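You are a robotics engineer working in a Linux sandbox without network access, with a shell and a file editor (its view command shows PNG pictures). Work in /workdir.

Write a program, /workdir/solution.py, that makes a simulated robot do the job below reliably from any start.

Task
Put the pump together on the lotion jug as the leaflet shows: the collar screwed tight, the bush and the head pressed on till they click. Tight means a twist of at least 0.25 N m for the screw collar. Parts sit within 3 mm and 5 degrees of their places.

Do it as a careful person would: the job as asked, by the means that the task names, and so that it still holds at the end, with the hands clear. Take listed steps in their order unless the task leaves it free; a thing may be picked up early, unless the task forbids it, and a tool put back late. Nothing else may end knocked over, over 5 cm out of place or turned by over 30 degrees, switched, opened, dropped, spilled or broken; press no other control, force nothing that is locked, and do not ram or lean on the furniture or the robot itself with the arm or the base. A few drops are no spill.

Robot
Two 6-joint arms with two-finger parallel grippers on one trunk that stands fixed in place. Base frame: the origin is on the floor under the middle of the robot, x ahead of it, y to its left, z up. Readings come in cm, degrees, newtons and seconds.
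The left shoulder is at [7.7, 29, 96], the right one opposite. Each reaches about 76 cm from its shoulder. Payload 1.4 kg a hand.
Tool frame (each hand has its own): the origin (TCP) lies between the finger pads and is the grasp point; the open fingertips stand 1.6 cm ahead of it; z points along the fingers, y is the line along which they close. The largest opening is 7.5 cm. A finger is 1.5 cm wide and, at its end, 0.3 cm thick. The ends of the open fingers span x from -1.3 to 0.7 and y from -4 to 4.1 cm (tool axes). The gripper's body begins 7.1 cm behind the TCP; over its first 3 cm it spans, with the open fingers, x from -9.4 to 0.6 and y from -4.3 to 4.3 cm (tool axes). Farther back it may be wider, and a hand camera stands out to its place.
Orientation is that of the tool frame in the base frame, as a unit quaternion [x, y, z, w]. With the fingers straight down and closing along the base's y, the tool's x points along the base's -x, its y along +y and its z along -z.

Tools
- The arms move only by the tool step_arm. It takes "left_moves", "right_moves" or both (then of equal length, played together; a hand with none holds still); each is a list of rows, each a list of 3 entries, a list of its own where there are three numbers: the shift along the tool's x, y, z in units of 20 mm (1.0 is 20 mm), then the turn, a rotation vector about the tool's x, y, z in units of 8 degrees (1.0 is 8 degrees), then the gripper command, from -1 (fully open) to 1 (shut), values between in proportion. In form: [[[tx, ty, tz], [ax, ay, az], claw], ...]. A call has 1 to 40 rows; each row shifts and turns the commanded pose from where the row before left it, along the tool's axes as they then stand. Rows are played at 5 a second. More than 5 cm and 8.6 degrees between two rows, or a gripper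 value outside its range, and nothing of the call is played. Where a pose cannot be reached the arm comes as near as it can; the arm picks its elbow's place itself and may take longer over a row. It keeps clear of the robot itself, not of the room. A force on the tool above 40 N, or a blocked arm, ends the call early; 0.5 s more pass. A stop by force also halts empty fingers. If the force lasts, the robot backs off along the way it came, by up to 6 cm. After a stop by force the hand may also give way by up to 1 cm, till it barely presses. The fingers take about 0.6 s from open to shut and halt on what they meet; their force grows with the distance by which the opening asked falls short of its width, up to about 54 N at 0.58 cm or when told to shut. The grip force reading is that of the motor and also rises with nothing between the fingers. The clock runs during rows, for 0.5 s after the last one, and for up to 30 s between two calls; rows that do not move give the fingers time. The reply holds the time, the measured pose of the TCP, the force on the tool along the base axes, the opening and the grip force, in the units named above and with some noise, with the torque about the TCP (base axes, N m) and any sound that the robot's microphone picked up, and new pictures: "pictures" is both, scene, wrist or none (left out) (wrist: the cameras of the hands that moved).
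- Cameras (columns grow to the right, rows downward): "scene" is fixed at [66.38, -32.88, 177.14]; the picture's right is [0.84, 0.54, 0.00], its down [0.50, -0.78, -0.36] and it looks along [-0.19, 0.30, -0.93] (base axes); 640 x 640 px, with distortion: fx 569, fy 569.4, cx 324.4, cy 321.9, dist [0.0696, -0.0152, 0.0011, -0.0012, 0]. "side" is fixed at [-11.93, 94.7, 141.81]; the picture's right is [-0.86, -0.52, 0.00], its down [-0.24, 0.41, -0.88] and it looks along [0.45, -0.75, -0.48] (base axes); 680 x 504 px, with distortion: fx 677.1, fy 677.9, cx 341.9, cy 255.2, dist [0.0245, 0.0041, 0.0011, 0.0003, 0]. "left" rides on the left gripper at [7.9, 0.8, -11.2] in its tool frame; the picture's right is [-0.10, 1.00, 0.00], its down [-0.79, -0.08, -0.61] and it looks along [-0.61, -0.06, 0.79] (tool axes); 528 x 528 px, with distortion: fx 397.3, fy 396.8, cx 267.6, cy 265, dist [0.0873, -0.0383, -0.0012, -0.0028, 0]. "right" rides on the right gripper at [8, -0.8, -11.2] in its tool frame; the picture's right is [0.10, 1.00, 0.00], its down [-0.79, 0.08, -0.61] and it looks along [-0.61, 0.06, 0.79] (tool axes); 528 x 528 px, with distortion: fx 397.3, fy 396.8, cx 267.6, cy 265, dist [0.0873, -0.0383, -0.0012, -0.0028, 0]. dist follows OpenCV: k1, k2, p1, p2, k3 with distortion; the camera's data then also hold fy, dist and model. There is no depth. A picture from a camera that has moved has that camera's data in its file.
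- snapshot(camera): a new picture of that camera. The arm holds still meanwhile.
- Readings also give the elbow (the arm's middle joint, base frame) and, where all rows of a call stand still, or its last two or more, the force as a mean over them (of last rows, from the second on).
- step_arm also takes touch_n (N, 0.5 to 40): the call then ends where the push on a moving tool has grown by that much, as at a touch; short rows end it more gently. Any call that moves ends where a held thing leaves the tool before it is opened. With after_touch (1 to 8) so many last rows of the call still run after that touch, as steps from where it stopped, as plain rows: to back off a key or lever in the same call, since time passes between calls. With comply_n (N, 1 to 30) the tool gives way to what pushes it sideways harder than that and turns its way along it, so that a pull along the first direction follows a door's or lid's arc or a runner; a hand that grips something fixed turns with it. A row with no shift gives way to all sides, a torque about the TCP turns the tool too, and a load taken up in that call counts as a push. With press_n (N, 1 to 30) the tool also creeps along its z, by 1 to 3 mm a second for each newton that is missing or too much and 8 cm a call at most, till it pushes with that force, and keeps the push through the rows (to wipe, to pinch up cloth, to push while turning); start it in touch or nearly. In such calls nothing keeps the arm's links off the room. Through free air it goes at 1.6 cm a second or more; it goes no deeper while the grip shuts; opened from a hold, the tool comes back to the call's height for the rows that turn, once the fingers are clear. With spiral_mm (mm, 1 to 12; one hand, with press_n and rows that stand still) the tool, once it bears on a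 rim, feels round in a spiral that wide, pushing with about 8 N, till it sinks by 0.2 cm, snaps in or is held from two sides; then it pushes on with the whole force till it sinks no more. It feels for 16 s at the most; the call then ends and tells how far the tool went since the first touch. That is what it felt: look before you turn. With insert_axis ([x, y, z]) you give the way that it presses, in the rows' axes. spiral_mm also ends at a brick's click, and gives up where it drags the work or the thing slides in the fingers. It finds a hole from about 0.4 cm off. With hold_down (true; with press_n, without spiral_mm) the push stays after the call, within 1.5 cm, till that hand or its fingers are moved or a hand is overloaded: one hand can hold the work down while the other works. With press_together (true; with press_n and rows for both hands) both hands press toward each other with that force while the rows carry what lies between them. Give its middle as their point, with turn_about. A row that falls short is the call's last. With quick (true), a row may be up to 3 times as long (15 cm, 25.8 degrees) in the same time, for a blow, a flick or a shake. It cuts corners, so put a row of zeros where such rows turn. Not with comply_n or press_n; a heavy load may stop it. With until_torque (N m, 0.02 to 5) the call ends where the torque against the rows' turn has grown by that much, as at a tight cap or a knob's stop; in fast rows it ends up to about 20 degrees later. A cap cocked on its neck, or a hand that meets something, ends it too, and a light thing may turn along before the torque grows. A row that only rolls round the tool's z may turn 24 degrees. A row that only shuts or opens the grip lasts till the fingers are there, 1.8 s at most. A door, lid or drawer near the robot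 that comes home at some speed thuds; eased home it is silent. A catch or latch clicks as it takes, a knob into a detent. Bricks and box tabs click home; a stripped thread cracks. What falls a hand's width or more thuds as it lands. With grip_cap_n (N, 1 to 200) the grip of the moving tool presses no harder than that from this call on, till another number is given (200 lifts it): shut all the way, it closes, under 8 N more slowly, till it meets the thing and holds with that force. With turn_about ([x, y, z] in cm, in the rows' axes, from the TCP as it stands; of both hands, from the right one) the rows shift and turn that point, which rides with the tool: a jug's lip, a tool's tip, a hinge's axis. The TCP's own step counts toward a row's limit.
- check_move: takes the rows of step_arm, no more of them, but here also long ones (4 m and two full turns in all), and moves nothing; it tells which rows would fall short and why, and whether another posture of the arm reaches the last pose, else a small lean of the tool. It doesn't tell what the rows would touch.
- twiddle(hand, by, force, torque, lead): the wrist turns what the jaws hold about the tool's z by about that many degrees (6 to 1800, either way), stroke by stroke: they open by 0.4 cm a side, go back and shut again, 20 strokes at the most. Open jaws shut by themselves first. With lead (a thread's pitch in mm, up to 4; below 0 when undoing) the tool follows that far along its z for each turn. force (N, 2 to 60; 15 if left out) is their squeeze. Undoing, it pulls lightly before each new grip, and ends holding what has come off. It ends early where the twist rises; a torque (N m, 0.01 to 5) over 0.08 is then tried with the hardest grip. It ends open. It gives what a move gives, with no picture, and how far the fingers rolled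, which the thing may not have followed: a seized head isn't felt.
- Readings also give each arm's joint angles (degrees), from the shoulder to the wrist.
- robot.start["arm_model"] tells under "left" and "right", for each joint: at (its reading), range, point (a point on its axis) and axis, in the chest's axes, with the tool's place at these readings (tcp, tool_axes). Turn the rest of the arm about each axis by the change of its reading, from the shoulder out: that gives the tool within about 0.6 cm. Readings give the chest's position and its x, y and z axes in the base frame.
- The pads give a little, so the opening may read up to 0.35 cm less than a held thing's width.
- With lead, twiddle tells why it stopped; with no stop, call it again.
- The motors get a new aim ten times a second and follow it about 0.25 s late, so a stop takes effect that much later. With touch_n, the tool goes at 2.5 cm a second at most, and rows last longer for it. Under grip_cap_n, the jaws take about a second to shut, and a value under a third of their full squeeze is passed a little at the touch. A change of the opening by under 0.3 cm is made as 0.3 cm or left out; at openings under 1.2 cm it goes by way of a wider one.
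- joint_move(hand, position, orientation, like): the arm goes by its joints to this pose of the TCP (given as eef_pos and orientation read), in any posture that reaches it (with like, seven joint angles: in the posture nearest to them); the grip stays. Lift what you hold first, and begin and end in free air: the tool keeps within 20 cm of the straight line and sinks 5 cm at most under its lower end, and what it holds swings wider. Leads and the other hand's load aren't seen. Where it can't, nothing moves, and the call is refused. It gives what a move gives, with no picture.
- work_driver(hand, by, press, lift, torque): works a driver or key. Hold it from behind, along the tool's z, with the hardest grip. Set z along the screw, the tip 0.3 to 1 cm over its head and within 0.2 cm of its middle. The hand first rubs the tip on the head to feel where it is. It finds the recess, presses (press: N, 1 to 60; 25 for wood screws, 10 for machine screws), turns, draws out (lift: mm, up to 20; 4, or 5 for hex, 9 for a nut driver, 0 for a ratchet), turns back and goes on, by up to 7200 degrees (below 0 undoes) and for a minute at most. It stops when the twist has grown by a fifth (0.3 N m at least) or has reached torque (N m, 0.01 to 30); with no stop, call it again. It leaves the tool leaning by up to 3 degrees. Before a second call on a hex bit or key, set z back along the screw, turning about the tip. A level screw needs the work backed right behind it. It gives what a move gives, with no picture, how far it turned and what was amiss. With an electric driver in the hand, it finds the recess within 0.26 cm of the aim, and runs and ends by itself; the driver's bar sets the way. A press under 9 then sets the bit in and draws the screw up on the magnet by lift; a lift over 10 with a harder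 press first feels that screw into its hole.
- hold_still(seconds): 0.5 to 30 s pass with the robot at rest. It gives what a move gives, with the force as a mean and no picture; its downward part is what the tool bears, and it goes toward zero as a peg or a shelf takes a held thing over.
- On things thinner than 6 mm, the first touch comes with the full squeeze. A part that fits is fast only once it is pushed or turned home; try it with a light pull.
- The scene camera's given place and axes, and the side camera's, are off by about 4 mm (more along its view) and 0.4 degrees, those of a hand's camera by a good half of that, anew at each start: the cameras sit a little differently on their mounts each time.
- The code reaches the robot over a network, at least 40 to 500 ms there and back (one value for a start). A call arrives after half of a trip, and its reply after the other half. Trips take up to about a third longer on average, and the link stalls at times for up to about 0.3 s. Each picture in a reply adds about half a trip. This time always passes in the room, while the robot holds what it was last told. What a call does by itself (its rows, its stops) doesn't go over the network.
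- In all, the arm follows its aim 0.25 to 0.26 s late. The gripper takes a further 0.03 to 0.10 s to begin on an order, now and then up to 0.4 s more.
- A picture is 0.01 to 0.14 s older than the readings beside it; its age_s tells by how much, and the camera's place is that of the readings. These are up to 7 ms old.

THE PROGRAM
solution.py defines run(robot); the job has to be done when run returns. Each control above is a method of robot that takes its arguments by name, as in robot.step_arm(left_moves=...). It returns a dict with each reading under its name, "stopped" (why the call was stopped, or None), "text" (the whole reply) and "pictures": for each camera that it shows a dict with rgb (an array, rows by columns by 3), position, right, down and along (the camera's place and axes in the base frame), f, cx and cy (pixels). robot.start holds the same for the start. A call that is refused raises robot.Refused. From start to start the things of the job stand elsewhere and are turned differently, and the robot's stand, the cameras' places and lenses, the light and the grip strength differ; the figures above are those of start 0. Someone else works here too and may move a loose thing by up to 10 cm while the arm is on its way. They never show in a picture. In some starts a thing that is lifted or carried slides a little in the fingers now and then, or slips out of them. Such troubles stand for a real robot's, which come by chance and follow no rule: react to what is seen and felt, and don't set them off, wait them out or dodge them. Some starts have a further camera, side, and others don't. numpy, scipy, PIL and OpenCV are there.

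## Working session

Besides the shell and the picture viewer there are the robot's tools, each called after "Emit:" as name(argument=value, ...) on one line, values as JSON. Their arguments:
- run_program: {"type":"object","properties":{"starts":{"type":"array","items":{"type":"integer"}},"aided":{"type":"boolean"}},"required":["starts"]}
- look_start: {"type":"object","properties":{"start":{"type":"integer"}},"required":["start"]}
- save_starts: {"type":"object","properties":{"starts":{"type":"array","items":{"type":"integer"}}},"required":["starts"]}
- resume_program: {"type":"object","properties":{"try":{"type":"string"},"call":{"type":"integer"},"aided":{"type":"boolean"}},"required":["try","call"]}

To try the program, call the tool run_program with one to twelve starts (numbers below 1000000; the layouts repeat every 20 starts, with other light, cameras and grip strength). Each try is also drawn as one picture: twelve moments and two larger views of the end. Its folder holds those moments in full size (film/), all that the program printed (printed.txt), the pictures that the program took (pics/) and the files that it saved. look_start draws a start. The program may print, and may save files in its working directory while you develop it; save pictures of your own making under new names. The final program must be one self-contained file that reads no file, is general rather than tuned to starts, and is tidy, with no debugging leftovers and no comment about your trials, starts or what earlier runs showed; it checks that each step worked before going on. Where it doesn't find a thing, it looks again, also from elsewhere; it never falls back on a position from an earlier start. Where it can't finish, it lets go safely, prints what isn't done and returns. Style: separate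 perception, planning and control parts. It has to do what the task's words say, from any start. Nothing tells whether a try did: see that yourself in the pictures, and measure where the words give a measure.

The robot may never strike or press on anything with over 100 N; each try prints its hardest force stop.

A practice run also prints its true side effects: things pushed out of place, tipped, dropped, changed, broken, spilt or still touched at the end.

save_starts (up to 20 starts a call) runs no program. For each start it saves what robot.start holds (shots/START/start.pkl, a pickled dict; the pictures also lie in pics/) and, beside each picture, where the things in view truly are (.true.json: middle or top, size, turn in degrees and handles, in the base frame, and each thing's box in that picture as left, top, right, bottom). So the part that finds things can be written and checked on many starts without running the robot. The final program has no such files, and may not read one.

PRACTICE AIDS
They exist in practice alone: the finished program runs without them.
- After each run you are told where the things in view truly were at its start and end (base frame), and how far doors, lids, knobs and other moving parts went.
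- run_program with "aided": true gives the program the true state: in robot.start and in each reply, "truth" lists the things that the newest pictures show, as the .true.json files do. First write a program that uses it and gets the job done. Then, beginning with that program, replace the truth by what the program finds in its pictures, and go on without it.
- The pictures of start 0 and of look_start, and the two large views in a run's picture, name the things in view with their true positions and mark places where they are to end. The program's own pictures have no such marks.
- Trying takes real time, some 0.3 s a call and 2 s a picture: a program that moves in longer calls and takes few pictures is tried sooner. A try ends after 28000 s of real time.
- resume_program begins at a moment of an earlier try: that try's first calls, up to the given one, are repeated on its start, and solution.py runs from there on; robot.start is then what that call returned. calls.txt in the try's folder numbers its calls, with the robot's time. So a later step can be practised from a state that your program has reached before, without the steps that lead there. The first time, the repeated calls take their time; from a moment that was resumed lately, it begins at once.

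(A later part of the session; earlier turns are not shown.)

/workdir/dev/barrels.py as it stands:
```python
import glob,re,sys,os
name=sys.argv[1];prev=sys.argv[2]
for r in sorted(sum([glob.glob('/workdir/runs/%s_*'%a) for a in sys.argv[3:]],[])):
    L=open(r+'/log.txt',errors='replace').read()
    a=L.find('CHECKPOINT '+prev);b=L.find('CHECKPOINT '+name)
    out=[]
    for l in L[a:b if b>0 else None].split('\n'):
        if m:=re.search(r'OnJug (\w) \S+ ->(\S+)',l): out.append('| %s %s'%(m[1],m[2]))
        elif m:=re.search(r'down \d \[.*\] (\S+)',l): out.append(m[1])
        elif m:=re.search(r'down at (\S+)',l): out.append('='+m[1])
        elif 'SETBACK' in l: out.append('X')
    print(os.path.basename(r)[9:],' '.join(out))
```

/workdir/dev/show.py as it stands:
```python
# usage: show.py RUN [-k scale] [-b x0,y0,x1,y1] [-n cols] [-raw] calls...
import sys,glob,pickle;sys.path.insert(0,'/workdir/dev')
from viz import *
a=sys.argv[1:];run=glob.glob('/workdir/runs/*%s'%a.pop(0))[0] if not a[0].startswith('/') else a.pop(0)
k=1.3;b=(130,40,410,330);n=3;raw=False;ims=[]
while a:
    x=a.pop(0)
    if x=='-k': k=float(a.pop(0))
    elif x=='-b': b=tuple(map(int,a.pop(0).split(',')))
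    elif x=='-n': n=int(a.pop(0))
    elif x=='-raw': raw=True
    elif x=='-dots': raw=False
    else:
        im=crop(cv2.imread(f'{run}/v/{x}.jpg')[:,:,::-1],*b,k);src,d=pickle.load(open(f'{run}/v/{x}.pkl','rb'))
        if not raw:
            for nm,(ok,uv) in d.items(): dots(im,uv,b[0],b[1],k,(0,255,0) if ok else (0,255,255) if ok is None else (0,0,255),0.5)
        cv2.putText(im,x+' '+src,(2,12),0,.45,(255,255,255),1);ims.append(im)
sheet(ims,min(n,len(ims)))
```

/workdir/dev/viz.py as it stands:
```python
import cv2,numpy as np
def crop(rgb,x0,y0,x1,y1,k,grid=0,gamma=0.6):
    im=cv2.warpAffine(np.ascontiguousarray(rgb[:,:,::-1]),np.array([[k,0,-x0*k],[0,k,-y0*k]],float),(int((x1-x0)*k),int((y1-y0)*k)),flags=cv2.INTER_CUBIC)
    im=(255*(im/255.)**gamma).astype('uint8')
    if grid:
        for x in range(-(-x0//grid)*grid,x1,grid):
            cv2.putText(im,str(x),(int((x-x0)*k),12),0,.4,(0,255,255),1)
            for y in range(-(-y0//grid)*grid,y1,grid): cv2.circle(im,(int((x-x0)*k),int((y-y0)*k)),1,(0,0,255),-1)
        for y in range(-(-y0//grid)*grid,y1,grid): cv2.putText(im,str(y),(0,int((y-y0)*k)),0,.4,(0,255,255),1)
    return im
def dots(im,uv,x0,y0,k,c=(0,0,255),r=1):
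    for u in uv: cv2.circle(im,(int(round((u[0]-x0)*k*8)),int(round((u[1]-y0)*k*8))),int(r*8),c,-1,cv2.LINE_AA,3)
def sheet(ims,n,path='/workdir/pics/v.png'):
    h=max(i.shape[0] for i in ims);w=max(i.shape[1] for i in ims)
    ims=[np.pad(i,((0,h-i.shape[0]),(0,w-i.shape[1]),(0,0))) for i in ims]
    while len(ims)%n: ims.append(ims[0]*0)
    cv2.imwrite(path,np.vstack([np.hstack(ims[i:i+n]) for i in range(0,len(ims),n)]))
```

```bash
cd /workdir; awk '/CHECKPOINT steel ball/,/CHECKPOINT spring/' runs/034_start272/log.txt | grep -av "CHECKP" | sed -E 's/(holder|left board|right board|leaflet|gasket|piston|bush|collar|clip|head|blue ball|steel ball|barrel|jug)[?!]? [0-9.]+\/[0-9]+\/[0-9]+,? ?//g' | cut -c1-140; for p in "piston spring" "bush piston" "collar bush" "clip blue" "head clip"; do set -- $p; python dev/barrels.py $1 $2 034 | awk '{printf "%s; ", $0}' | sed 's/| [lr] //g'; echo; done
```

```text
[134] spring OnJug l 4.8 -21/40>71/50 h4.8 w2.5
[138]   look left spring 0.48/10/320, spring 0.57/1/320
[138]   found spring [63.    2.18 75.25] tilt 90 support 0.55
[140]   look left spring 0.55/5/320, spring 0.54/2/320
[142]   look left spring 0.50/3/320, spring 0.53/2/320
[143] grasp error [-0.17  0.07 -0.17  0.04  0.14 -0.07]
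[144] opening 2.37 2.50
[146]   look left spring 0.53/1/320, spring 0.54/1/320
[146] spring OnJug l 3.3 ->75/50 h4.8 w2.5
[147] STOPPED stopped in row 7 (left hand): the held thing left the tool; the commanded pose is now the measured one
[147] SOUND thud
[147] SETBACK spring stopped in row 7 (left hand): the held thing left the tool; the commanded pose is now the measured one
[153]   look left 
[153]   found spring [65.29 -0.81 75.23] tilt 87 support 0.55
[153] spring OnJug r 5.4 70/53>-79/40 h4.8 w2.5
[157]   look right spring? 0.32/1/320, spring? 0.38/4/320, 
[159]   look right spring? 0.34/1/320, spring? 0.43/4/320, 
[159] SETBACK spring the spring cannot be made out
[165]   look left 
[165]   found spring [65.23 -0.7  75.23] tilt 94 support 0.54
[165] spring OnJug r 5.3 63/47>-79/40 h4.8 w2.5
[169]   look right spring 0.42/3/320, spring 0.39/1/320, 
[171]   look right spring? 0.31/1/320, spring? 0.38/1/320, 
[173]   look right spring? 0.26/3/320, spring? 0.43/3/320, 
[174] grasp error [-0.1  -0.06 -0.12  0.02  0.17 -0.02]
[175] opening 2.40 2.50
[177]   look right spring 0.45/3/320, spring 0.50/3/320, 
[177] spring OnJug r 2.3 ->-85/36 h4.8 w2.5
[181]   look right spring 0.52/2/320, spring 0.54/1/320
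[182]   look left spring? 0.39/1/320, 
[185]   look right spring 0.52/1/320, spring 0.55/1/320
[186]   look left spring? 0.33/2/320, 
[186] miss [-0.04  0.01  0.  ] turn 0.39 height 0.11
[187] down 0 [ 0.11 -0.67  0.  ] 6.69 probe 5.60 lean 0.57
[189]   look right spring? 0.40/2/320, spring? 0.54/0/320
[190]   look left spring? 0.30/5/320, 
[192] down 1 [ 0.14 -0.7   0.  ] 6.60 probe 5.60 lean 1.09
[194]   look right spring 0.53/2/320, spring 0.53/1/320
[195]   look left spring? 0.16/1/320, 
[197] down 2 [ 0.07 -0.82  0.  ] 6.53 probe 5.60 lean 1.02
[199]   look right spring? 0.36/2/320, spring? 0.48/1/320
[200]   look left spring? 0.22/1/320, 
[202] down 3 [ 0.15 -0.75  0.  ] 6.38 probe 5.60 lean 1.17
[204]   look right spring 0.53/3/320, spring 0.54/0/320
[205]   look left spring? 0.15/2/320, 
[207] down 4 [-0.05 -0.34  0.  ] 6.37 probe 5.60 lean 1.62
[209]   look right spring 0.44/6/320, spring 0.46/3/320
[210]   look left spring? 0.14/3/320, 
[212] down 5 [ 0.24 -0.38  0.  ] 6.03 probe 5.60 lean 2.07
[214]   look right spring? 0.21/1/320, spring? 0.35/2/320
[214] down at 5.78 for 4.80
[214] SETBACK spring the spring met something on its way down
[217] spring OnJug r 3.6 ->-83/38 h5.3 w2.5
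[221]   look right spring? 0.33/5/320, spring? 0.36/3/320
[222]   look left spring? 0.14/9/320, 
[225]   look right spring? 0.33/0/320, spring? 0.36/0/320
[226]   look left spring? 0.18/2/320, 
[226] miss [-0.2  0.   0. ] turn 0.27 height -0.07
[229]   look right spring? 0.39/0/320, spring? 0.33/1/320
[230]   look left spring? 0.18/1/320, 
[230] miss [-0.04  0.02  0.  ] turn 0.30 height -0.16
[231] down 0 [0.03 0.01 0.  ] 5.69 probe 5.60 lean 2.54
[233]   look right spring? 0.36/0/320, spring? 0.40/2/320
[233] down at 2.99 for 5.30
[233] SETBACK spring the spring met something on its way down
[236] spring OnJug r 3.8 ->146/31 h4.8 w2.5
[241]   look right spring? 0.35/7/320, spring? 0.33/2/320, 
[242]   look left spring? 0.11/1/320
[245]   look right spring? 0.35/2/320, spring? 0.37/1/320, 
[246]   look left spring? 0.24/17/208
[246] miss [-0.16  0.1   0.  ] turn 0.07 height 0.19
[249]   look right spring 0.45/1/320, spring 0.47/1/320, 
[250]   look left spring? 0.13/2/320
[250] miss [ 0.3  -0.22  0.  ] turn 9.08 height -0.60
[253]   look right spring? 0.21/1/320, spring? 0.32/5/320, 
[254]   look left spring? 0.11/7/307
[254] miss [-0.07  0.43  0.  ] turn 0.48 height -0.22
[257]   look right spring? 0.36/1/320, spring? 0.37/2/320, 
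[258]   look left spring? 0.29/23/175
[258] miss [-0.17  0.21  0.  ] turn 0.17 height 0.00
[261]   look right spring? 0.36/1/320, spring? 0.33/1/320, 
[262]   look left spring? 0.10/0/320
[262] miss [ 0.32 -0.17  0.  ] turn 3.42 height -0.55
[262] SETBACK spring the spring does not line up
[265] spring OnTable r 3.4 ->89/43 h0.0 w2.5
[268]   look right spring? 0.23/0/320, spring? 0.26/1/320, 
[270]   look right spring? 0.32/7/320, spring? 0.29/1/320, 
[274]   look right spring? 0.34/5/320, spring? 0.39/2/320, 
[274] spring OnJug r 1.1 0/20>30/20 h4.8 w2.5
[277]   look right spring? 0.20/3/320, spring? 0.23/6/320, 
[277]   found spring [ 42.37 -31.64  76.03] tilt 89 support 0.57
[277] SETBACK spring the spring does not lie as it seemed to
[279] spring OnJug r 2.6 90/29>20/60 h4.8 w2.5
[282]   look right spring 0.48/4/320, spring 0.56/3/320, 
[284]   look right spring 0.46/2/320, spring 0.54/2/320, 
[286]   look right spring 0.51/3/320, spring 0.61/4/320, 
[287] grasp error [-0.11  0.03 -0.23  0.59  0.4   0.11]
[288] opening 2.37 2.50
[290]   look right spring 0.52/4/320, spring 0.53/1/320, 
[290] spring OnJug r 1.7 ->3/64 h4.8 w2.5
[293]   look right spring 0.57/4/320, spring 0.58/0/320
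[294]   look left spring? 0.36/3/265
[297]   look right spring 0.63/2/320
[298]   look left spring 0.41/2/263
[298] miss [-0.04 -0.04  0.  ] turn 0.18 height -0.19
[299] down 0 [0.18 0.1  0.  ] 5.50 probe 5.60 lean 2.37
[301]   look right spring 0.59/1/320, spring 0.70/2/283
[301] down at 4.79 for 4.80
[304]   look left 
[305]   look right 
[305]   on jug spring True ['0.00/0 0.00/0 0.36/106 0.00/0 0.00/13 0.33/100 0.34/116 0.29/118 0.19/174 0.15/260 0.18/260', '0.00/0 0.00/0 0.
[305] rests spring height -0.00 miss [ 0. -0.  0.] turn 0.00
260 -40/30 1.08 =0.30; 261 30/41 1.15 =0.20; 265 -30/21 0.99 =0.12; 266 -40/29 0.98 =0.28; 267 -40/30 0.94 =0.04; 268 -40/40 0.71 =0.07; 269 -40/31 1.19 =0.24; 271 -40/40 1.29 =0.43; 272 -50/40 1.33 =0.28; 275 -40/41 1.43 =0.33; 278 21/39 1.01 =0.19; 279 21/50 1.21 =0.43; 
260 30/30 3.69 =0.36; 261 21/30 3.61 =1.16; 265 -71/69 3.54 =0.85; 266 X 30/19 3.79 =0.63; 267 30/20 3.89 =0.68; 268 29/29 3.69 =1.15; 269 30/30 3.74 =0.61; 271 30/39 3.63 =1.18; 272 30/19 3.63 =0.65; 275 30/20 3.56 =1.19; 278 21/29 3.78 =0.64; 279 21/40 3.51 =0.77; 
260 30/30 0.96 =0.98; 261 31/41 0.96 =0.99; 265 40/30 0.96 =0.97; 266 31/19 1.04 =1.00; 267 31/30 1.01 =1.00; 268 31/30 1.23 =1.27; 269 31/30 0.96 =0.99; 271 31/40 0.94 =0.98; 272 30/20 0.95 =0.96; 275 30/20 0.97 =0.98; 278 20/30 0.96 =0.98; 279 20/30 1.11 =1.14; 
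260 -3/30 1.72 =0.09; 261 28/30 1.65 =0.03; 265 -3/29 3.46 3.50 3.46 1.42 =-0.03; 266 28/20 3.47 3.54 1.70 =0.14; 267 -2/19 1.86 =0.07; 268 29/40 1.45 =0.00; 269 29/30 1.76 =0.01; 271 X X X X X -2/40 1.72 =0.14; 272 28/19 3.47 3.43 1.79 =0.15; 275 -32/20 1.87 =0.09; 278 X 28/29 1.81 =-0.02; 279 -2/30 1.80 =0.18; 
260 12/30 0.92 =0.97; 261 29/30 0.93 =0.95; 265 12/31 0.84 =0.91; 266 13/20 0.78 =0.76; 267 28/20 0.82 =0.86; 268 41/39 1.27 0.66 =0.76; 269 14/29 0.85 =0.90; 271 X 12/41 0.82 =0.90; 272 42/20 0.91 =0.92; 275 -3/20 0.94 =0.94; 278 29/30 0.83 =0.86; 279 11/39 0.61 =0.75 X X X X X X X X X X X X X X X X X X X X X X X X X X X X; 
```

```bash
cd /workdir; python dev/show.py 034_start272 -n 4 -k 0.9 -b 110,60,430,400 177 185 186 189 214 229 230 233
```

```text
(no output)
```

View /workdir/pics/v.png

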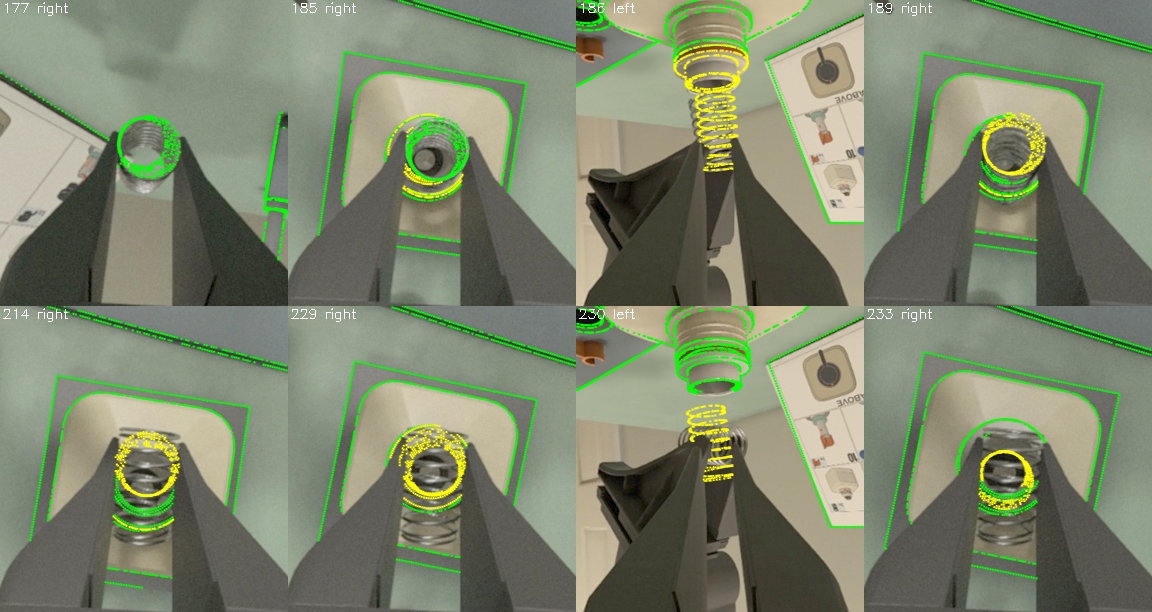

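```bash
cd /workdir; sed -n 135,289p src/f_scene.py; cat src/d_view.py
```

```text
                                           for shape, place in self.solids([name]))

    def front_edge(self):
        """The x before which no table is to be expected."""
        return min(self.pose(name)[0, 3] for name in BOARDS) - 17.0

    def support(self, points, fixtures=False):
        """The height of the table or board under each point, or of the board's fixtures too."""
        heights = np.full(np.shape(points)[:-1], TABLE)
        for name in filter(self.knows, BOARDS):
            local = apply(inv(self.pose(name)), points) * [1, 1, 0]
            for solid in SHAPES[name].solids[:None if fixtures else 1]:
                over = solid.distance(local + [0, 0, solid.centre[2]]) < 0
                heights[over] = TABLE + BOARD_THICKNESS + solid.centre[2] * 2 * (solid.centre[2] > 0)
        return heights


class View:
    """A picture together with the scene that it shows."""

    def __init__(self, scene, source, data):
        self.scene, self.belief, self.source, self.camera = scene, scene.belief, source, lens(source)
        self.picture, self.supports = Picture(data), {}
        if source in HANDS:
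            scene.arms[source].read(self.picture.told_pose @ inv(scene.mounts[source]))

    @property
    def pose(self):
        return self.belief.pose(self.camera)

    def hider(self, without=()):
        """A test for which points (in the camera's frame) lie behind something else."""
        solids = self.scene.solids(without)
        for hand in HANDS:
            solids += self.scene.hand_solids(hand)[:2] if hand == self.source else self.scene.arm_solids(hand)
        camera = self.pose
        solids = [(shape, inv(pose) @ camera) for shape, pose in solids]

        def hidden(points):
            behind = (points[:, 1] > 0.27 * points[:, 2]) & (self.source in HANDS)
            for shape, back in solids:
                if not behind.all():
                    behind[~behind] = shape.blocks(apply(back, points[~behind]), back[:3, 3])
            return behind
        return hidden

    def sees(self, points, without=()):
        """The pixels of points in the base frame, and which of them are in plain view."""
        points = apply(inv(self.pose), points)
        pixels = self.picture.project(points)
        seen = (points[..., 2] > 3) & self.picture.holds(pixels)
        if seen.any():
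            seen[seen] = ~self.hider(without)(points[seen])
        return pixels, seen

    @cached_property
    def tints(self):
        """The picture's colours against white, which is told from the table and the boards."""
        soft = cv2.GaussianBlur(self.picture.rgb.astype(np.float32), (0, 0), 1.0)
        ground = table_grid((32, 80), (-50, 50), 2.0).reshape(-1, 3)
        ground[:, 2] = self.scene.support(ground)
        pixels, seen = self.sees(ground)
        if seen.sum() > 60 or self.source not in self.scene.whites:
            colours = np.where(ground[seen, 2:] > TABLE, BOARD_COLOUR, TABLE_COLOUR)
            whites = sample(soft, pixels[seen]) / colours if seen.any() else soft.reshape(-1, 3) + 1
            self.scene.whites[self.source] = np.median(whites / whites[:, 1:2], 0) * np.percentile(whites[:, 1], 65)
        red, green, blue = cv2.split(np.log(soft / self.scene.whites[self.source].astype(np.float32) + 0.06))
        return np.dstack([red - green, blue - green, (red + green + blue) / 3])

    def likeness(self, name, pixels):
        """How well the colours at these pixels suit a thing, from 0 to 1."""
        tints = sample(self.tints, pixels)
        low, high = np.array(PAINTS[PAINTED[name]]).T
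        softness = np.array([0.022, 0.022, 0.12]) * (1 + np.maximum(-0.7 - tints[..., 2:], 0) * [2.5, 2.5, 0])
        return np.exp(-0.5 * np.sum(((tints - np.clip(tints, low, high)) / softness) ** 2, -1))

    def colour_shares(self, name, pose):
        """How much of what is seen inside a thing's outline, and just around it, has that thing's colour."""
        hidden, shares = self.hider([name]), []
        for points in silhouette(SHAPES[name], pose):
            pixels = self.picture.project(points)
            pixels = pixels[self.picture.holds(pixels) & ~hidden(points)]
            shares.append(float(self.likeness(name, pixels).mean()) if len(pixels) > 4 else 0.5)
        return shares

    def relief(self, name):
        return self.picture.wires if name == "spring" else self.picture.edges

    def fit(self, name, guess=None, covariance=None):
        if guess is None:
            guess, covariance = self.belief.between(self.camera, name)[0], self.belief.doubt(self.camera, name)
        return Fitter(self.picture, self.relief(name), SHAPES[name], guess, covariance, self.hider([name])).best()

    def take_in(self, name, fit):
        distance, pixel = np.linalg.norm(fit.pose[:3, 3]), fit.pose[2, 3] / self.picture.focal[0]
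        size = min(SHAPES[name].radius, 0.25 * distance)
        nuisance = spread(0.005 + 0.08 * abs(pixel), 0.2 * abs(pixel) / size / DEG)
        nuisance[:3, :3] += np.outer(fit.pose[:3, 3], fit.pose[:3, 3]) * (0.2 * pixel / size) ** 2
        self.belief.absorb(self.camera, name, fit, nuisance + (0 if self.source in HANDS else spread((0.35, 0.35, 2), 0.6)))

    def bears_out(self, name, fit):
        """Whether a fit is a true sight of the thing."""
        held = self.belief.parents.get(name) in HANDS
        beyond_doubt = name not in PARTS or fit.support > (0.55 if held else 0.68) and fit.count > 100
        return (fit.support > (0.4 if shiny(name) else 0.47) and fit.surprise < 24 and fit.count >= 14
                and (beyond_doubt or self.colour_shares(name, fit.pose)[0] > 0.25))

    def measure(self, name):
        """Refines a known thing's pose. Gives True if it is there, False if not, None if one cannot tell."""
        guess, doubt = self.belief.between(self.camera, name)[0], self.belief.doubt(self.camera, name)
        if name in PARTS and (size(guess[:3, 3]) > FARTHEST or PARTS[name].sunk and name in self.scene.assembly()):
            return None
        fit, slack = self.fit(name, guess, doubt), self.scene.slack(name)
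        if fit.count < 14 or fit.share_seen < 0.2:
            return None
        seen = self.bears_out(name, fit)
        onlooker = name == self.scene.held_by(other(self.source))
        if slack is not None and not onlooker and (not seen or fit.support < 0.6):
            again = self.fit(name, guess, doubt + restated(slack, guess))
            if again.support > max(0.55, fit.support + 0.12) and self.bears_out(name, again):
                self.belief.loosen(name, slack)
                fit, seen = again, True
        self.supports[name] = fit.support * seen
        if seen:
            self.take_in(name, fit)
            return True
        gone = fit.count > 60 and fit.support < 0.35 if name in FURNITURE else self.colour_shares(name, guess)[0] < 0.2
        return False if gone and fit.share_seen > 0.5 else None

    def study(self, names):
        return {name: self.measure(name) for name in names if self.scene.knows(name)}

    def register(self):
        """Finds where the camera is while its arm's errors are unknown: most of the furniture has to agree."""
        before = self.belief.saved()
        fits = {name: self.fit(name) for name in FURNITURE}
        for first in sorted(fits, key=lambda name: -fits[name].support * min(fits[name].count, 200)):
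            seen = list(self.study(dict.fromkeys([first, *FURNITURE])).values())
            if seen.count(True) >= 2 + 2 * seen.count(False):
                return True
            self.belief.restore(before)
        return False

    def calibrate(self):
        """Finds from the empty fingers how the hand's camera sits on its mount."""
        half = self.scene.openings[self.source] / 2
        fingers = Shape([Hull(solid.corners() + [0, side * half, 0])
                         for shape, side in zip(FINGERS, SIDES) for solid in shape.solids], 0.1, 3.0)
        fingers.creased[:] = False
        guess, covariance = self.belief.between(self.camera, self.source)[0], self.belief.doubt(self.camera, self.source)
        fit = Fitter(self.picture, self.picture.edges, fingers, guess, covariance,
                     lambda points: points[:, 1] > 0.25 * points[:, 2]).best()
        if fit.support > 0.4:
            self.belief.absorb(self.camera, self.source, fit, spread(0.015, 0.08))
        return fit.support > 0.4
# ======================================================================================
# Perception 1: pictures, and fitting a shape's outline to them
# ======================================================================================

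BINS = 8


class Picture:
    """One picture with its lens. Points are given in the camera's frame."""

    def __init__(self, data):
        self.rgb = np.ascontiguousarray(data["rgb"])
        self.focal = np.array([data["f"], data.get("fy", data["f"])], float)
        self.middle = np.array([data["cx"], data["cy"]], float)
        self.dist = np.array(data.get("dist", np.zeros(5)), float)
        self.size = np.array(self.rgb.shape[1::-1])
        axes = np.column_stack([data["right"], data["down"], data["along"]])
        self.told_pose = frame(data["position"], Rotation.from_matrix(axes).as_matrix())

    @cached_property
    def edges(self):
        return Relief.of_edges(self.rgb)

    @cached_property
    def wires(self):
        return Relief.of_wires(self.rgb)

    def project(self, points):
        xy = np.clip(points[..., :2] / np.maximum(points[..., 2:], 0.1), -1.1, 1.1)
        x, y = xy[..., 0], xy[..., 1]
        k1, k2, p1, p2, k3 = self.dist
        r2 = x * x + y * y
        radial = 1 + r2 * (k1 + r2 * (k2 + r2 * k3))
        bent = [x * radial + 2 * p1 * x * y + p2 * (r2 + 2 * x * x),
                y * radial + 2 * p2 * x * y + p1 * (r2 + 2 * y * y)]
        return np.stack(bent, -1) * self.focal + self.middle

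    def rays(self, pixels):
        K = np.array([[self.focal[0], 0, self.middle[0]], [0, self.focal[1], self.middle[1]], [0, 0, 1]])
        xy = cv2.undistortPoints(np.array(pixels, float).reshape(-1, 1, 2), K, self.dist)[:, 0]
        return np.column_stack([xy, np.ones(len(xy))])

    def holds(self, pixels, border=2):
        return np.all((pixels >= border) & (pixels <= self.size - 1 - border), axis=-1)

    def flow(self, points, origin):
        """How the points' pixels move with a step (shift, turn about origin) of their body."""
        to_pixel = np.zeros((len(points), 2, 3))
        to_pixel[:, 0, 0] = to_pixel[:, 1, 1] = 1
        to_pixel[:, :, 2] = -points[:, :2] / points[:, 2:]
        to_pixel *= (self.focal / points[:, 2:])[:, :, None]
        return np.concatenate([to_pixel, np.cross((points - origin)[:, None], to_pixel)], 2)


def sample(image, pixels, method=cv2.INTER_LINEAR):
    pixels = np.asarray(pixels, np.float32)
    flat = pixels.reshape(-1, 2)
    rows = np.resize(flat, (len(flat) // 512 + 1, 512, 2))
    values = cv2.remap(image, rows, None, method, borderMode=cv2.BORDER_REPLICATE)
    return values.reshape(-1, *image.shape[2:])[:len(flat)].reshape(pixels.shape[:-1] + image.shape[2:])


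def direction_bin(normals):
    return np.round(np.arctan2(normals[:, 1], normals[:, 0]) / np.pi * BINS).astype(int) % BINS


class Relief:
    """For each pixel, how strongly and in which direction a line passes: xx, xy and yy of a tensor."""

    def __init__(self, tensor):
        self.tensor = np.dstack(tensor).astype(np.float32)
        self.floor = max(1.6, 1.6 * float(np.sqrt(np.median(self.tensor[::4, ::4, 0]))))
        self.nearness = {}

    @classmethod
    def of_edges(cls, rgb):
        soft = cv2.GaussianBlur(rgb.astype(np.float32), (0, 0), 0.6)
        gx, gy = (cv2.Scharr(soft, cv2.CV_32F, dx, 1 - dx, scale=1 / 32) for dx in (1, 0))
        return cls([np.einsum("ijk,ijk->ij", a, b) for a, b in ((gx, gx), (gx, gy), (gy, gy))])

    @classmethod
    def of_wires(cls, rgb):
        soft = cv2.GaussianBlur(np.sqrt(rgb[..., 0].astype(np.float32)), (0, 0), 0.9)
        xx, xy, yy = (cv2.Sobel(soft, cv2.CV_32F, dx, 2 - dx, scale=-12) for dx in (2, 1, 0))
        split = np.hypot(xx - yy, 2 * xy) + 1e-6
        power = np.maximum(xx + yy + split, 0) ** 2 / 8
        return cls([power * (1 + (xx - yy) / split), power * 2 * xy / split, power * (1 - (xx - yy) / split)])

    def peaks(self, pixels, normals, reach):
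        """Offsets and worth of the clearest lines across each pixel, within reach."""
        offsets = np.arange(-reach - 1, reach + 1.01, 0.5)
        spots = (pixels[:, None, None] + normals[:, None, None] * offsets[:, None, None]
                 + (normals @ [[0, 1], [-1, 0]])[:, None, None] * np.array([-1.5, 0, 1.5])[:, None])
        xx, xy, yy = sample(self.tensor, spots, cv2.INTER_CUBIC).mean(2).transpose(2, 0, 1)
        c, s = normals[:, :1], normals[:, 1:]
        power = c * c * xx + 2 * c * s * xy + s * s * yy
        across, lengthwise = np.sqrt(np.maximum(power, 0)), np.sqrt(np.maximum(xx + yy - power, 0))
        before, here, after = across[:, :-2], across[:, 1:-1], across[:, 2:]
        clear = np.maximum(here - 1.3 * lengthwise[:, 1:-1], 0)
        worth = np.where((here > before) & (here >= after), clear ** 2 / (clear ** 2 + (2 * self.floor) ** 2), 0)
        worth *= np.minimum(1, 0.5 + here / np.maximum(here.max(1, keepdims=True), 1e-6))
        exact = offsets[1:-1] + 0.25 * (after - before) / np.maximum(2 * here - before - after, 1e-6)
        best = np.argsort(-worth, 1)[:, :4]
        return np.take_along_axis(np.clip(exact, -99, 99), best, 1), np.take_along_axis(worth, best, 1)

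    def near_line(self, blur):
        """For each of some directions, how near (0 to 255) each pixel is to a line that lies across it."""
        if not self.nearness:
            xx, xy, yy = cv2.split(cv2.blur(self.tensor, (3, 3)))
            self.nearness[0] = []
            for angle in np.arange(BINS) * np.pi / BINS:
                c, s = np.float32(np.cos(angle)), np.float32(np.sin(angle))
                across = c * c * xx + 2 * c * s * xy + s * s * yy
                clear = np.maximum(across - 4 * (xx + yy - across), 0)
                self.nearness[0].append((255 * clear / (clear + np.float32(2.5 * self.floor) ** 2)).astype(np.uint8))
        if blur not in self.nearness:
            disc = cv2.getStructuringElement(cv2.MORPH_ELLIPSE, (2 * blur - 1,) * 2)
            self.nearness[blur] = np.array([cv2.GaussianBlur(cv2.dilate(layer, disc), (0, 0), 0.7 * blur)
                                            for layer in self.nearness[0]])
        return self.nearness[blur]


class Outline:
    """The visible edge points of a shape that stands at a pose in the camera's frame."""

    def __init__(self, picture, shape, pose, hidden=None, most=320):
        eye = inv(pose)[:3, 3]
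        chosen, rim = shape.outline(eye)
        points = apply(pose, shape.edges[chosen, 0])
        seen = (points[:, 2] > 3) & picture.holds(picture.project(points))
        chosen, rim, points = chosen[seen], rim[seen], points[seen]
        spacing = shape.spacing * picture.focal[0] / np.median(points[:, 2]) if len(points) else 1
        count = min(int(len(points) * min(1, spacing / 2)), 2 * most)
        keep = np.random.default_rng(0).permutation(len(points))[:count]
        keep = keep if shape.see_through else keep[~shape.blocks(shape.edges[chosen[keep], 0], eye)]
        unhidden = len(keep)
        keep = keep[~hidden(points[keep])] if hidden else keep
        self.share_seen, self.share_framed = len(keep) / max(unhidden, 1), seen.mean()
        keep = keep[:most]
        self.picture, self.index = picture, chosen[keep]
        self.points, self.tangents = shape.edges[self.index, 0], shape.edges[self.index, 1]
        self.rim = rim[keep]
        self.weights = np.where(self.rim, 1.0, 0.6)

    def __len__(self):
        return len(self.points)

    def seen_at(self, pose):
        """Pixels, their normals, and their flow with a step of the pose."""
        points = apply(pose, self.points)
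        flow = self.picture.flow(points, pose[:3, 3])
        tangents = unit(np.einsum("nij,nj->ni", flow[:, :, :3], self.tangents @ pose[:3, :3].T))
        return self.picture.project(points), tangents @ [[0, -1], [1, 0]], flow


def silhouette(shape, pose):
    """Points in the camera's frame whose pixels a shape covers, and points whose pixels lie just around it."""
    centre, back, step = apply(pose, shape.centre), inv(pose), (shape.radius + 0.5) / 13
    grid = np.stack(np.meshgrid(np.arange(-13, 14), np.arange(-13, 14), 0), -1).reshape(-1, 3) * step
    grid = grid @ rot_between(UP, centre).T + centre
    covered = shape.blocks(apply(back, 2 * grid), back[:3, 3])
    away = cv2.distanceTransform((~covered).astype(np.uint8).reshape(27, 27), cv2.DIST_L2, 3).ravel() * step
    return grid[covered], grid[(away > 0.2) & (away < 0.5 + step)]


@dataclass
class Fit:
    """A pose in the camera's frame, and what the picture says about steps from it."""
    pose: np.ndarray
    support: float = 0.0
    count: int = 0
    share_seen: float = 0.0
    share_framed: float = 0.0
    surprise: float = 0.0
    information: np.ndarray = None
    pull: np.ndarray = None


class Fitter:
    """Fits one shape to one picture, given a guess of its pose and that guess's covariance."""

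    def __init__(self, picture, relief, shape, guess, covariance, hidden):
        self.picture, self.relief, self.shape, self.hidden = picture, relief, shape, hidden
        self.guess, self.covariance = guess, covariance + 1e-10 * np.eye(6)

    def outline(self, pose):
        return Outline(self.picture, self.shape, pose, self.hidden)

    def best(self, tries=3):
        outline = self.outline(self.guess)
        if len(outline) < 8:
            return Fit(self.guess)
        fits = [self.settle(start, reach) for start, reach in self.starts(outline, tries)]
        return max(fits, key=lambda fit: fit.support - 0.004 * fit.surprise)

    def starts(self, outline, tries):
        """Promising poses, from a random search over what the covariance allows."""
        pixels, normals, flow = (a[:110] for a in outline.seen_at(self.guess))
        weights = outline.weights[:110] / outline.weights[:110].sum()
        root = np.linalg.cholesky(self.covariance)
        sway = np.einsum("ni,nij->nj", normals, flow) @ root
        _, sizes, modes = np.linalg.svd(sway / np.sqrt(len(sway)), full_matrices=False)
        if sizes[0] < 1.2:
            return [(self.guess, 3)]
        sizes, modes = sizes[sizes > 0.4], modes[sizes > 0.4]
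        moves = (flow @ root @ modes.T).reshape(-1, len(modes)).T.astype(np.float32)
        layer, random = direction_bin(normals), np.random.default_rng(0)
        count = int(np.clip(500 * np.prod(np.maximum(sizes / 6, 1)), 900, 8000))
        draws = np.vstack([np.zeros(len(modes)), random.normal(size=(count, len(modes))) * 1.4])
        for blur in [b for b in (8, 4, 2) if b < 0.6 * sizes[0]] + [1]:
            spots = pixels + (draws.astype(np.float32) @ moves).reshape(len(draws), -1, 2)
            spots = np.clip(spots + 0.5, 0, self.picture.size - 1).astype(np.int32)
            score = self.relief.near_line(blur)[layer, spots[..., 1], spots[..., 0]] @ weights / 255
            ranked = draws[np.argsort(0.004 * np.sum(draws ** 2, 1) - score)]
            leaders = distinct(ranked[:150], sizes, 1.5 * blur + 1, 10)
            jitter = random.normal(size=(len(leaders), 70, len(modes))) * np.minimum(0.6 * blur / sizes, 0.7)
            jitter[:, 0] = 0
            draws = (leaders[:, None] + jitter).reshape(-1, len(modes))
        return [(nudge(self.guess, root @ modes.T @ draw), 4) for draw in leaders[:tries]]

    def settle(self, pose, reach):
        """Robust least squares between the outline and the nearest clear edges."""
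        stiffness = np.linalg.inv(self.covariance)
        fit = Fit(pose)
        for stage, width in enumerate((reach / 2, 1.0, 0.7)):
            if stage < 2:
                outline = self.outline(pose)
            if len(outline) < 8:
                return fit
            pixels, normals, flow = outline.seen_at(pose)
            offsets, worth = self.relief.peaks(pixels, normals, int(np.ceil(2 * width)) + 1)
            worth = worth * self.picture.holds(pixels)[:, None]
            J = np.einsum("ni,nij->nj", normals, flow)
            rows, prior, step = np.arange(len(J)), gap(pose, self.guess), np.zeros(6)
            for _ in range(5):
                match = worth / (1 + ((offsets - (J @ step)[:, None]) / width) ** 2) ** 2
                nearest = match.argmax(1)
                weights = match[rows, nearest] * outline.weights / (1.2 * width) ** 2
                information, pull = (J.T * weights) @ J, (J.T * weights) @ offsets[rows, nearest]
                step = np.linalg.solve(information + stiffness, pull + stiffness @ prior)
            pose = nudge(pose, step)
        misses = offsets - (J @ step)[:, None]
        hits = (np.minimum(1, 1.5 * worth) * np.exp(-(misses / 1.2) ** 4)).max(1)
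        off = gap(self.guess, pose)
        return Fit(pose, float(np.average(hits, weights=outline.weights)), len(outline), outline.share_seen,
                   outline.share_framed, float(off @ stiffness @ off), information, pull - information @ step)


def distinct(ranked, scales, apart, most):
    """The first rows that lie apart from all those before them."""
    chosen, free = [], np.ones(len(ranked), bool)
    while free.any() and len(chosen) < most:
        chosen.append(ranked[free.argmax()])
        free &= np.linalg.norm((ranked - chosen[-1]) * scales, axis=1) > apart
    return np.array(chosen)
```

```bash
cd /workdir; for p in "piston spring" "bush piston" "collar bush" "clip blue" "head clip"; do set -- $p; echo -n "$1: "; python dev/barrels.py $1 $2 030 031 | awk 'NF>5{printf "%s; ", $0}' | sed 's/| [lr] //g'; echo; done; cat dev/rp.py; git -C /workdir status 2>/dev/null | head -2; grep -n "PECKS" src_v4/t_task.py | head -2; cat src/e_belief.py | sed -n 60,166p
```

```text
piston: 222 -40/10 1.19 =0.14; 223 -41/30 1.24 =0.14; 227 -40/20 1.05 =0.10; 228 -41/41 1.25 =0.41; 229 -40/30 1.16 =0.17; 230 -50/31 1.02 =0.19; 232 -50/40 1.21 =0.32; 233 -30/20 X -80/20 1.14 =0.16; 234 -37/21 1.25 =0.26; 235 -49/41 1.36 =0.13; 237 -30/21 1.25 =0.28; 238 21/39 0.96 =0.02; 240 -41/32 1.45 =0.31; 242 -40/20 0.86 =0.35; 244 -30/31 1.30 =0.30; 245 -31/20 1.16 =0.13; 246 -40/32 1.12 =0.20; 251 -40/40 1.06 =0.39; 253 -30/20 1.07 =0.11; 254 -40/21 1.00 =-0.00; 256 -60/71 0.99 =0.19; 258 21/40 0.95 =0.14; 259 21/50 1.10 =0.37; 
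bush: 222 -41/40 3.31 =1.17; 223 30/29 3.66 =0.97; 227 30/19 3.98 =0.70; 228 30/30 3.40 =1.28; 229 30/30 3.71 =0.73; 230 -30/1 3.76 =0.67; 232 30/19 3.52 =0.75; 233 -29/30 3.44 =1.22; 234 33/19 3.68 =0.68; 235 31/19 3.74 =0.78; 237 69/81 3.46 =0.57; 238 21/30 3.78 =0.68; 240 30/29 3.58 =0.59; 242 49/50 3.52 =0.61; 244 40/30 3.87 =0.94; 245 -71/70 3.90 =0.81; 246 29/20 3.80 =0.63; 251 X X 30/40 3.50 =0.59; 253 -30/30 3.54 =0.67; 254 40/19 3.92 =0.70; 256 40/20 3.61 =0.71; 258 21/30 4.88 5.28 4.55 5.36 4.55 4.51 4.48 =4.50 X 51/30 5.34 3.29 =3.27 -39/60 5.17 5.17 5.07 5.00 5.09 5.05 4.98 =5.22 X -59/56 5.01 5.06 4.96 5.00 4.98 4.99 5.10 =5.42 X -19/56 5.00 5.38 4.92 5.06 5.04 5.09 5.04 =5.29 X 60/40 5.36 5.34 5.27 5.34 5.21 5.32 5.28 =5.34 X 1/40 5.24 5.26 5.24 5.32 5.27 5.23 4.53 =4.58 X 40/40 5.19 5.30 5.20 5.21 5.12 5.32 5.26 =5.29 X -10/30 5.26 5.29 5.24 5.21 5.19 5.31 5.25 =5.31 X 60/30 5.26 5.34 5.27 5.27 5.29 5.42 4.57 =4.62 X -10/30 5.13 5.27 5.18 5.30 5.21 5.28 5.23 =5.32 X X 81/40 5.30 5.33 5.22 5.33 5.29 5.34 5.28 =5.36 X 31/40 5.12 4.51 5.19 5.32 5.30 4.48 5.27 =5.33 X -20/39 5.19 5.25 5.14 5.22 5.15 5.28 5.26 =5.32 X -50/51 5.15 5.06 4.91 4.96 5.04 5.10 5.05 =5.25 X -30/53 X; 259 21/30 3.62 =0.72; 
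collar: 222 39/20 1.10 =1.10; 223 30/30 0.96 =1.00; 227 30/20 1.04 =1.00; 228 31/30 1.00 =0.97; 229 31/30 1.03 =0.98 X X; 230 30/11 0.95 =0.99; 232 30/20 0.96 =0.99; 234 34/20 1.01 =0.97; 235 30/20 1.88 1.26 =1.29; 237 40/20 1.18 =1.10; 238 20/30 0.93 =0.98 X X X X X X X; 240 30/30 1.49 =1.48; 242 49/20 1.61 2.07 0.97 =0.95; 244 40/40 1.06 =1.09; 245 39/30 1.03 =1.01; 246 41/18 0.99 =1.00; 251 31/40 0.97 =0.97; 253 50/40 1.10 =1.10; 254 31/20 1.01 =0.99; 256 X -70/21 1.01 =0.96; 
clip: 222 27/19 3.37 3.39 3.37 3.42 3.40 =3.44 X 27/20 3.41 3.44 3.40 3.44 1.84 =0.26; 223 -1/30 3.43 3.56 3.52 3.46 1.60 =0.07; 227 -2/19 X -2/19 1.70 =0.05; 228 29/30 1.89 =0.14; 229 29/30 1.78 =0.14; 230 12/9 1.78 =0.16; 232 31/20 1.86 =0.47; 234 27/10 2.03 =0.18; 235 -36/20 1.98 =0.23; 237 162/20 1.87 =0.02; 238 -33/30 3.43 3.34 3.36 3.42 3.46 =3.51 X -38/28 3.37 3.35 3.42 3.37 3.36 =3.40 X -38/28 3.39 3.41 3.39 3.38 1.62 =0.08; 240 -3/30 X -2/30 2.03 =0.24; 242 27/20 1.88 =0.16; 244 12/40 1.65 =0.09; 245 -4/30 1.71 =0.05; 251 X X X X 14/41 1.68 =0.10; 253 -4/39 1.59 =0.05; 254 31/9 2.01 =0.31; 256 -2/19 1.88 =0.22; 
head: 222 163/19 0.55 =0.62; 223 -2/30 0.86 =0.86; 227 27/20 0.75 =0.77; 228 -16/42 0.88 =0.99; 229 -1/30 1.16 1.37 0.85 =0.86; 230 42/10 0.80 =0.86; 232 42/20 0.79 =0.85; 234 150/21 1.17 1.39 1.39 1.49 1.33 =1.28 X 151/19 0.82 =0.85; 235 -3/20 0.84 =0.90; 237 11/31 0.76 =0.85; 238 41/30 0.81 =0.86; 240 11/30 0.87 =0.94; 242 162/20 0.87 =0.93; 244 27/30 0.78 =0.85; 245 10/30 0.90 =0.95; 251 13/42 0.62 =0.70; 253 42/30 1.03 =1.09; 254 149/20 0.88 =0.92; 256 38/19 0.85 =0.87; 
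# offline replay of a run's replies from a checkpoint: cell=replay(run,ck,name,until)
exec(open('/workdir/dev/ckl.py').read())
import re,ast,glob,json
class Stop(BaseException): pass
class Tape:
    Refused=type('R',(Exception,),{});start={}
    def __init__(s,run,until):
        s.lines={int(re.match(r'\[(\d+)\]',l)[1]):l for l in open(f'/workdir/runs/{run}/replies.txt',errors='replace') if l.startswith('[')}
        s.pics=[p for p in sorted(glob.glob(f'/workdir/runs/{run}/pics/*.png'),key=lambda p:int(os.path.basename(p).split('_')[0])) if '/000_' not in p];s.until=until
    def step_arm(s,**k):
        n=Dev.calls+1
        if n>s.until or n not in s.lines: raise Stop(n)
        l=s.lines[n];l=l[l.index('}')+2:];r={'text':l,'stopped':None}
        for f in l.split(' | '):
            a,_,b=f.partition(': ')
            try: r[a]=ast.literal_eval(b.strip())
            except Exception:
                if a=='heard': r[a]=b.strip()
                elif a.startswith('stopped'): r['stopped']=f
        return r
    def snapshot(s,camera):
        n=Dev.calls+1
        if n>s.until or n in s.lines: raise Stop(n)
        p=s.pics[n-1-sum(c<n for c in s.lines)];assert camera in p,(n,camera,p)
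        return {'pictures':{camera:dict(json.load(open(p[:-3]+'json')),rgb=cv2.imread(p)[:,:,::-1])}}
def replay(run,ck,name,until):
    os.makedirs('/tmp/w',exist_ok=True);os.chdir('/tmp/w');cell=restore(Tape(run,until),f'/workdir/runs/{run}/ck/{ck}.pkl')
    try: fit_part(cell,name)
    except (Stop,Impasse) as e: print('replay ends',repr(e))
    return cell
5:PECKS = ((-0.03, 0), (-0.2, 0), (0.16, 0), (0.08, 0.12), (0.08, -0.12), (-0.1, 0.2), (-0.1, -0.2))   # outward, across
125:    for attempt, shift in enumerate(PECKS):

    def _reset(self, name, block):
        if name not in self.slots:
            self.slots[name] = slice(len(self.covariance), len(self.covariance) + len(block))
            self.covariance = np.pad(self.covariance, (0, len(block)))
        slot = self.slots[name]
        self.covariance[slot] = self.covariance[:, slot] = 0
        self.covariance[slot, slot] = block

    def add_arm(self, hand, arm):
        self.arms[hand] = arm
        self._reset(hand, np.diag(arm.SIGMA ** 2))

    def put(self, name, pose, covariance, parent=None):
        """Starts afresh with a pose; the covariance is in the thing's own axes."""
        self.poses[name], self.parents[name] = pose, parent
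        self._reset(name, restated(covariance, pose))

    def forget(self, name):
        self.poses.pop(name, None)
        self.parents.pop(name, None)

    def loosen(self, name, covariance):
        """Allows for the thing having moved; the covariance is in its own axes."""
        self.covariance[self.slots[name], self.slots[name]] += restated(covariance, self.poses[name])

    def distrust(self, hand):
        """Allows for what was learnt about an arm being wrong."""
        self.covariance[self.slots[hand], self.slots[hand]] += np.diag(ArmErrors.SIGMA ** 2)

    def saved(self):
        return dict(self.poses), self.covariance.copy(), {hand: arm.values.copy() for hand, arm in self.arms.items()}

    def restore(self, saved):
        self.poses, self.covariance = dict(saved[0]), saved[1].copy()
        for hand, values in saved[2].items():
            self.arms[hand].values = values.copy()

    def arm_moved(self, hand, travel):
        """Once the arm has moved, each joint rests anywhere in its play."""
        arm, slot = self.arms[hand], self.slots[hand]
        kept, play = np.exp(-(travel + 0.15 * travel.max()) / (3 * arm.PLAY)), np.arange(slot.stop - 6, slot.stop)
        arm.values[-6:] *= kept
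        self.covariance[play] *= kept[:, None]
        self.covariance[:, play] *= kept
        self.covariance[play, play] += (1 - kept ** 2) * arm.PLAY ** 2

    def locate(self, name):
        """The pose in the base frame, and how it moves with the whole state."""
        J = np.zeros((6, len(self.covariance)))
        if name is None:
            return np.eye(4), J
        if name in self.arms:
            pose, J[:, self.slots[name]] = self.arms[name].locate()
            return pose, J
        parent, J = self.locate(self.parents[name])
        pose = parent @ self.poses[name]
        J = carry(parent[:3, 3], pose[:3, 3]) @ J
        J[:, self.slots[name]] += both(parent)
        return pose, J

    def pose(self, name):
        return self.locate(name)[0]

    def between(self, viewer, name):
        """The pose in the viewer's frame, and how it moves with the whole state."""
        (A, JA), (B, JB) = self.locate(viewer), self.locate(name)
        return inv(A) @ B, both(A).T @ (JB - carry(A[:3, 3], B[:3, 3]) @ JA)

    def doubt(self, viewer, name):
        J = self.between(viewer, name)[1]
        return J @ self.covariance @ J.T

    def attach(self, name, parent):
        """From now on the thing moves with this parent."""
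        pose, J = self.between(parent, name)
        change = np.eye(len(self.covariance))
        change[self.slots[name]] = J
        self.covariance = change @ self.covariance @ change.T
        self.poses[name], self.parents[name] = pose, parent

    def correct(self, J, misses, noise):
        reach = self.covariance @ J.T
        gain = np.linalg.solve(J @ reach + noise, reach.T).T
        step = gain @ misses
        self.covariance -= gain @ reach.T
        self.covariance = (self.covariance + self.covariance.T) / 2
        for hand, arm in self.arms.items():
            arm.values += step[self.slots[hand]]
        for name, pose in self.poses.items():
            self.poses[name] = nudge(pose, step[self.slots[name]])

    def constrain(self, viewer, name, rule, sigma):
        """Takes in that rule(pose in the viewer's frame) is zero, within sigma."""
        pose, J = self.between(viewer, name)
        value = np.atleast_1d(rule(pose))
        slopes = np.array([(np.atleast_1d(rule(nudge(pose, step))) - value) / 1e-4 for step in np.eye(6) * 1e-4])
        self.correct(slopes.T @ J, -value, np.diag(np.broadcast_to(sigma, value.shape) ** 2))

    def absorb(self, camera, name, fit, nuisance):
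        """Takes in a fit; the nuisance is the covariance of the errors that it cannot know of."""
        pose, J = self.between(camera, name)
        sizes, axes = np.linalg.eigh(fit.information * 0.3)
        sizes, axes = sizes[sizes > 1], axes[:, sizes > 1]
        H = (axes * np.sqrt(sizes)).T
        misses = H @ gap(pose, fit.pose) + axes.T @ fit.pull * 0.3 / np.sqrt(sizes)
        self.correct(H @ J, misses, np.eye(len(H)) + H @ nuisance @ H.T)
```

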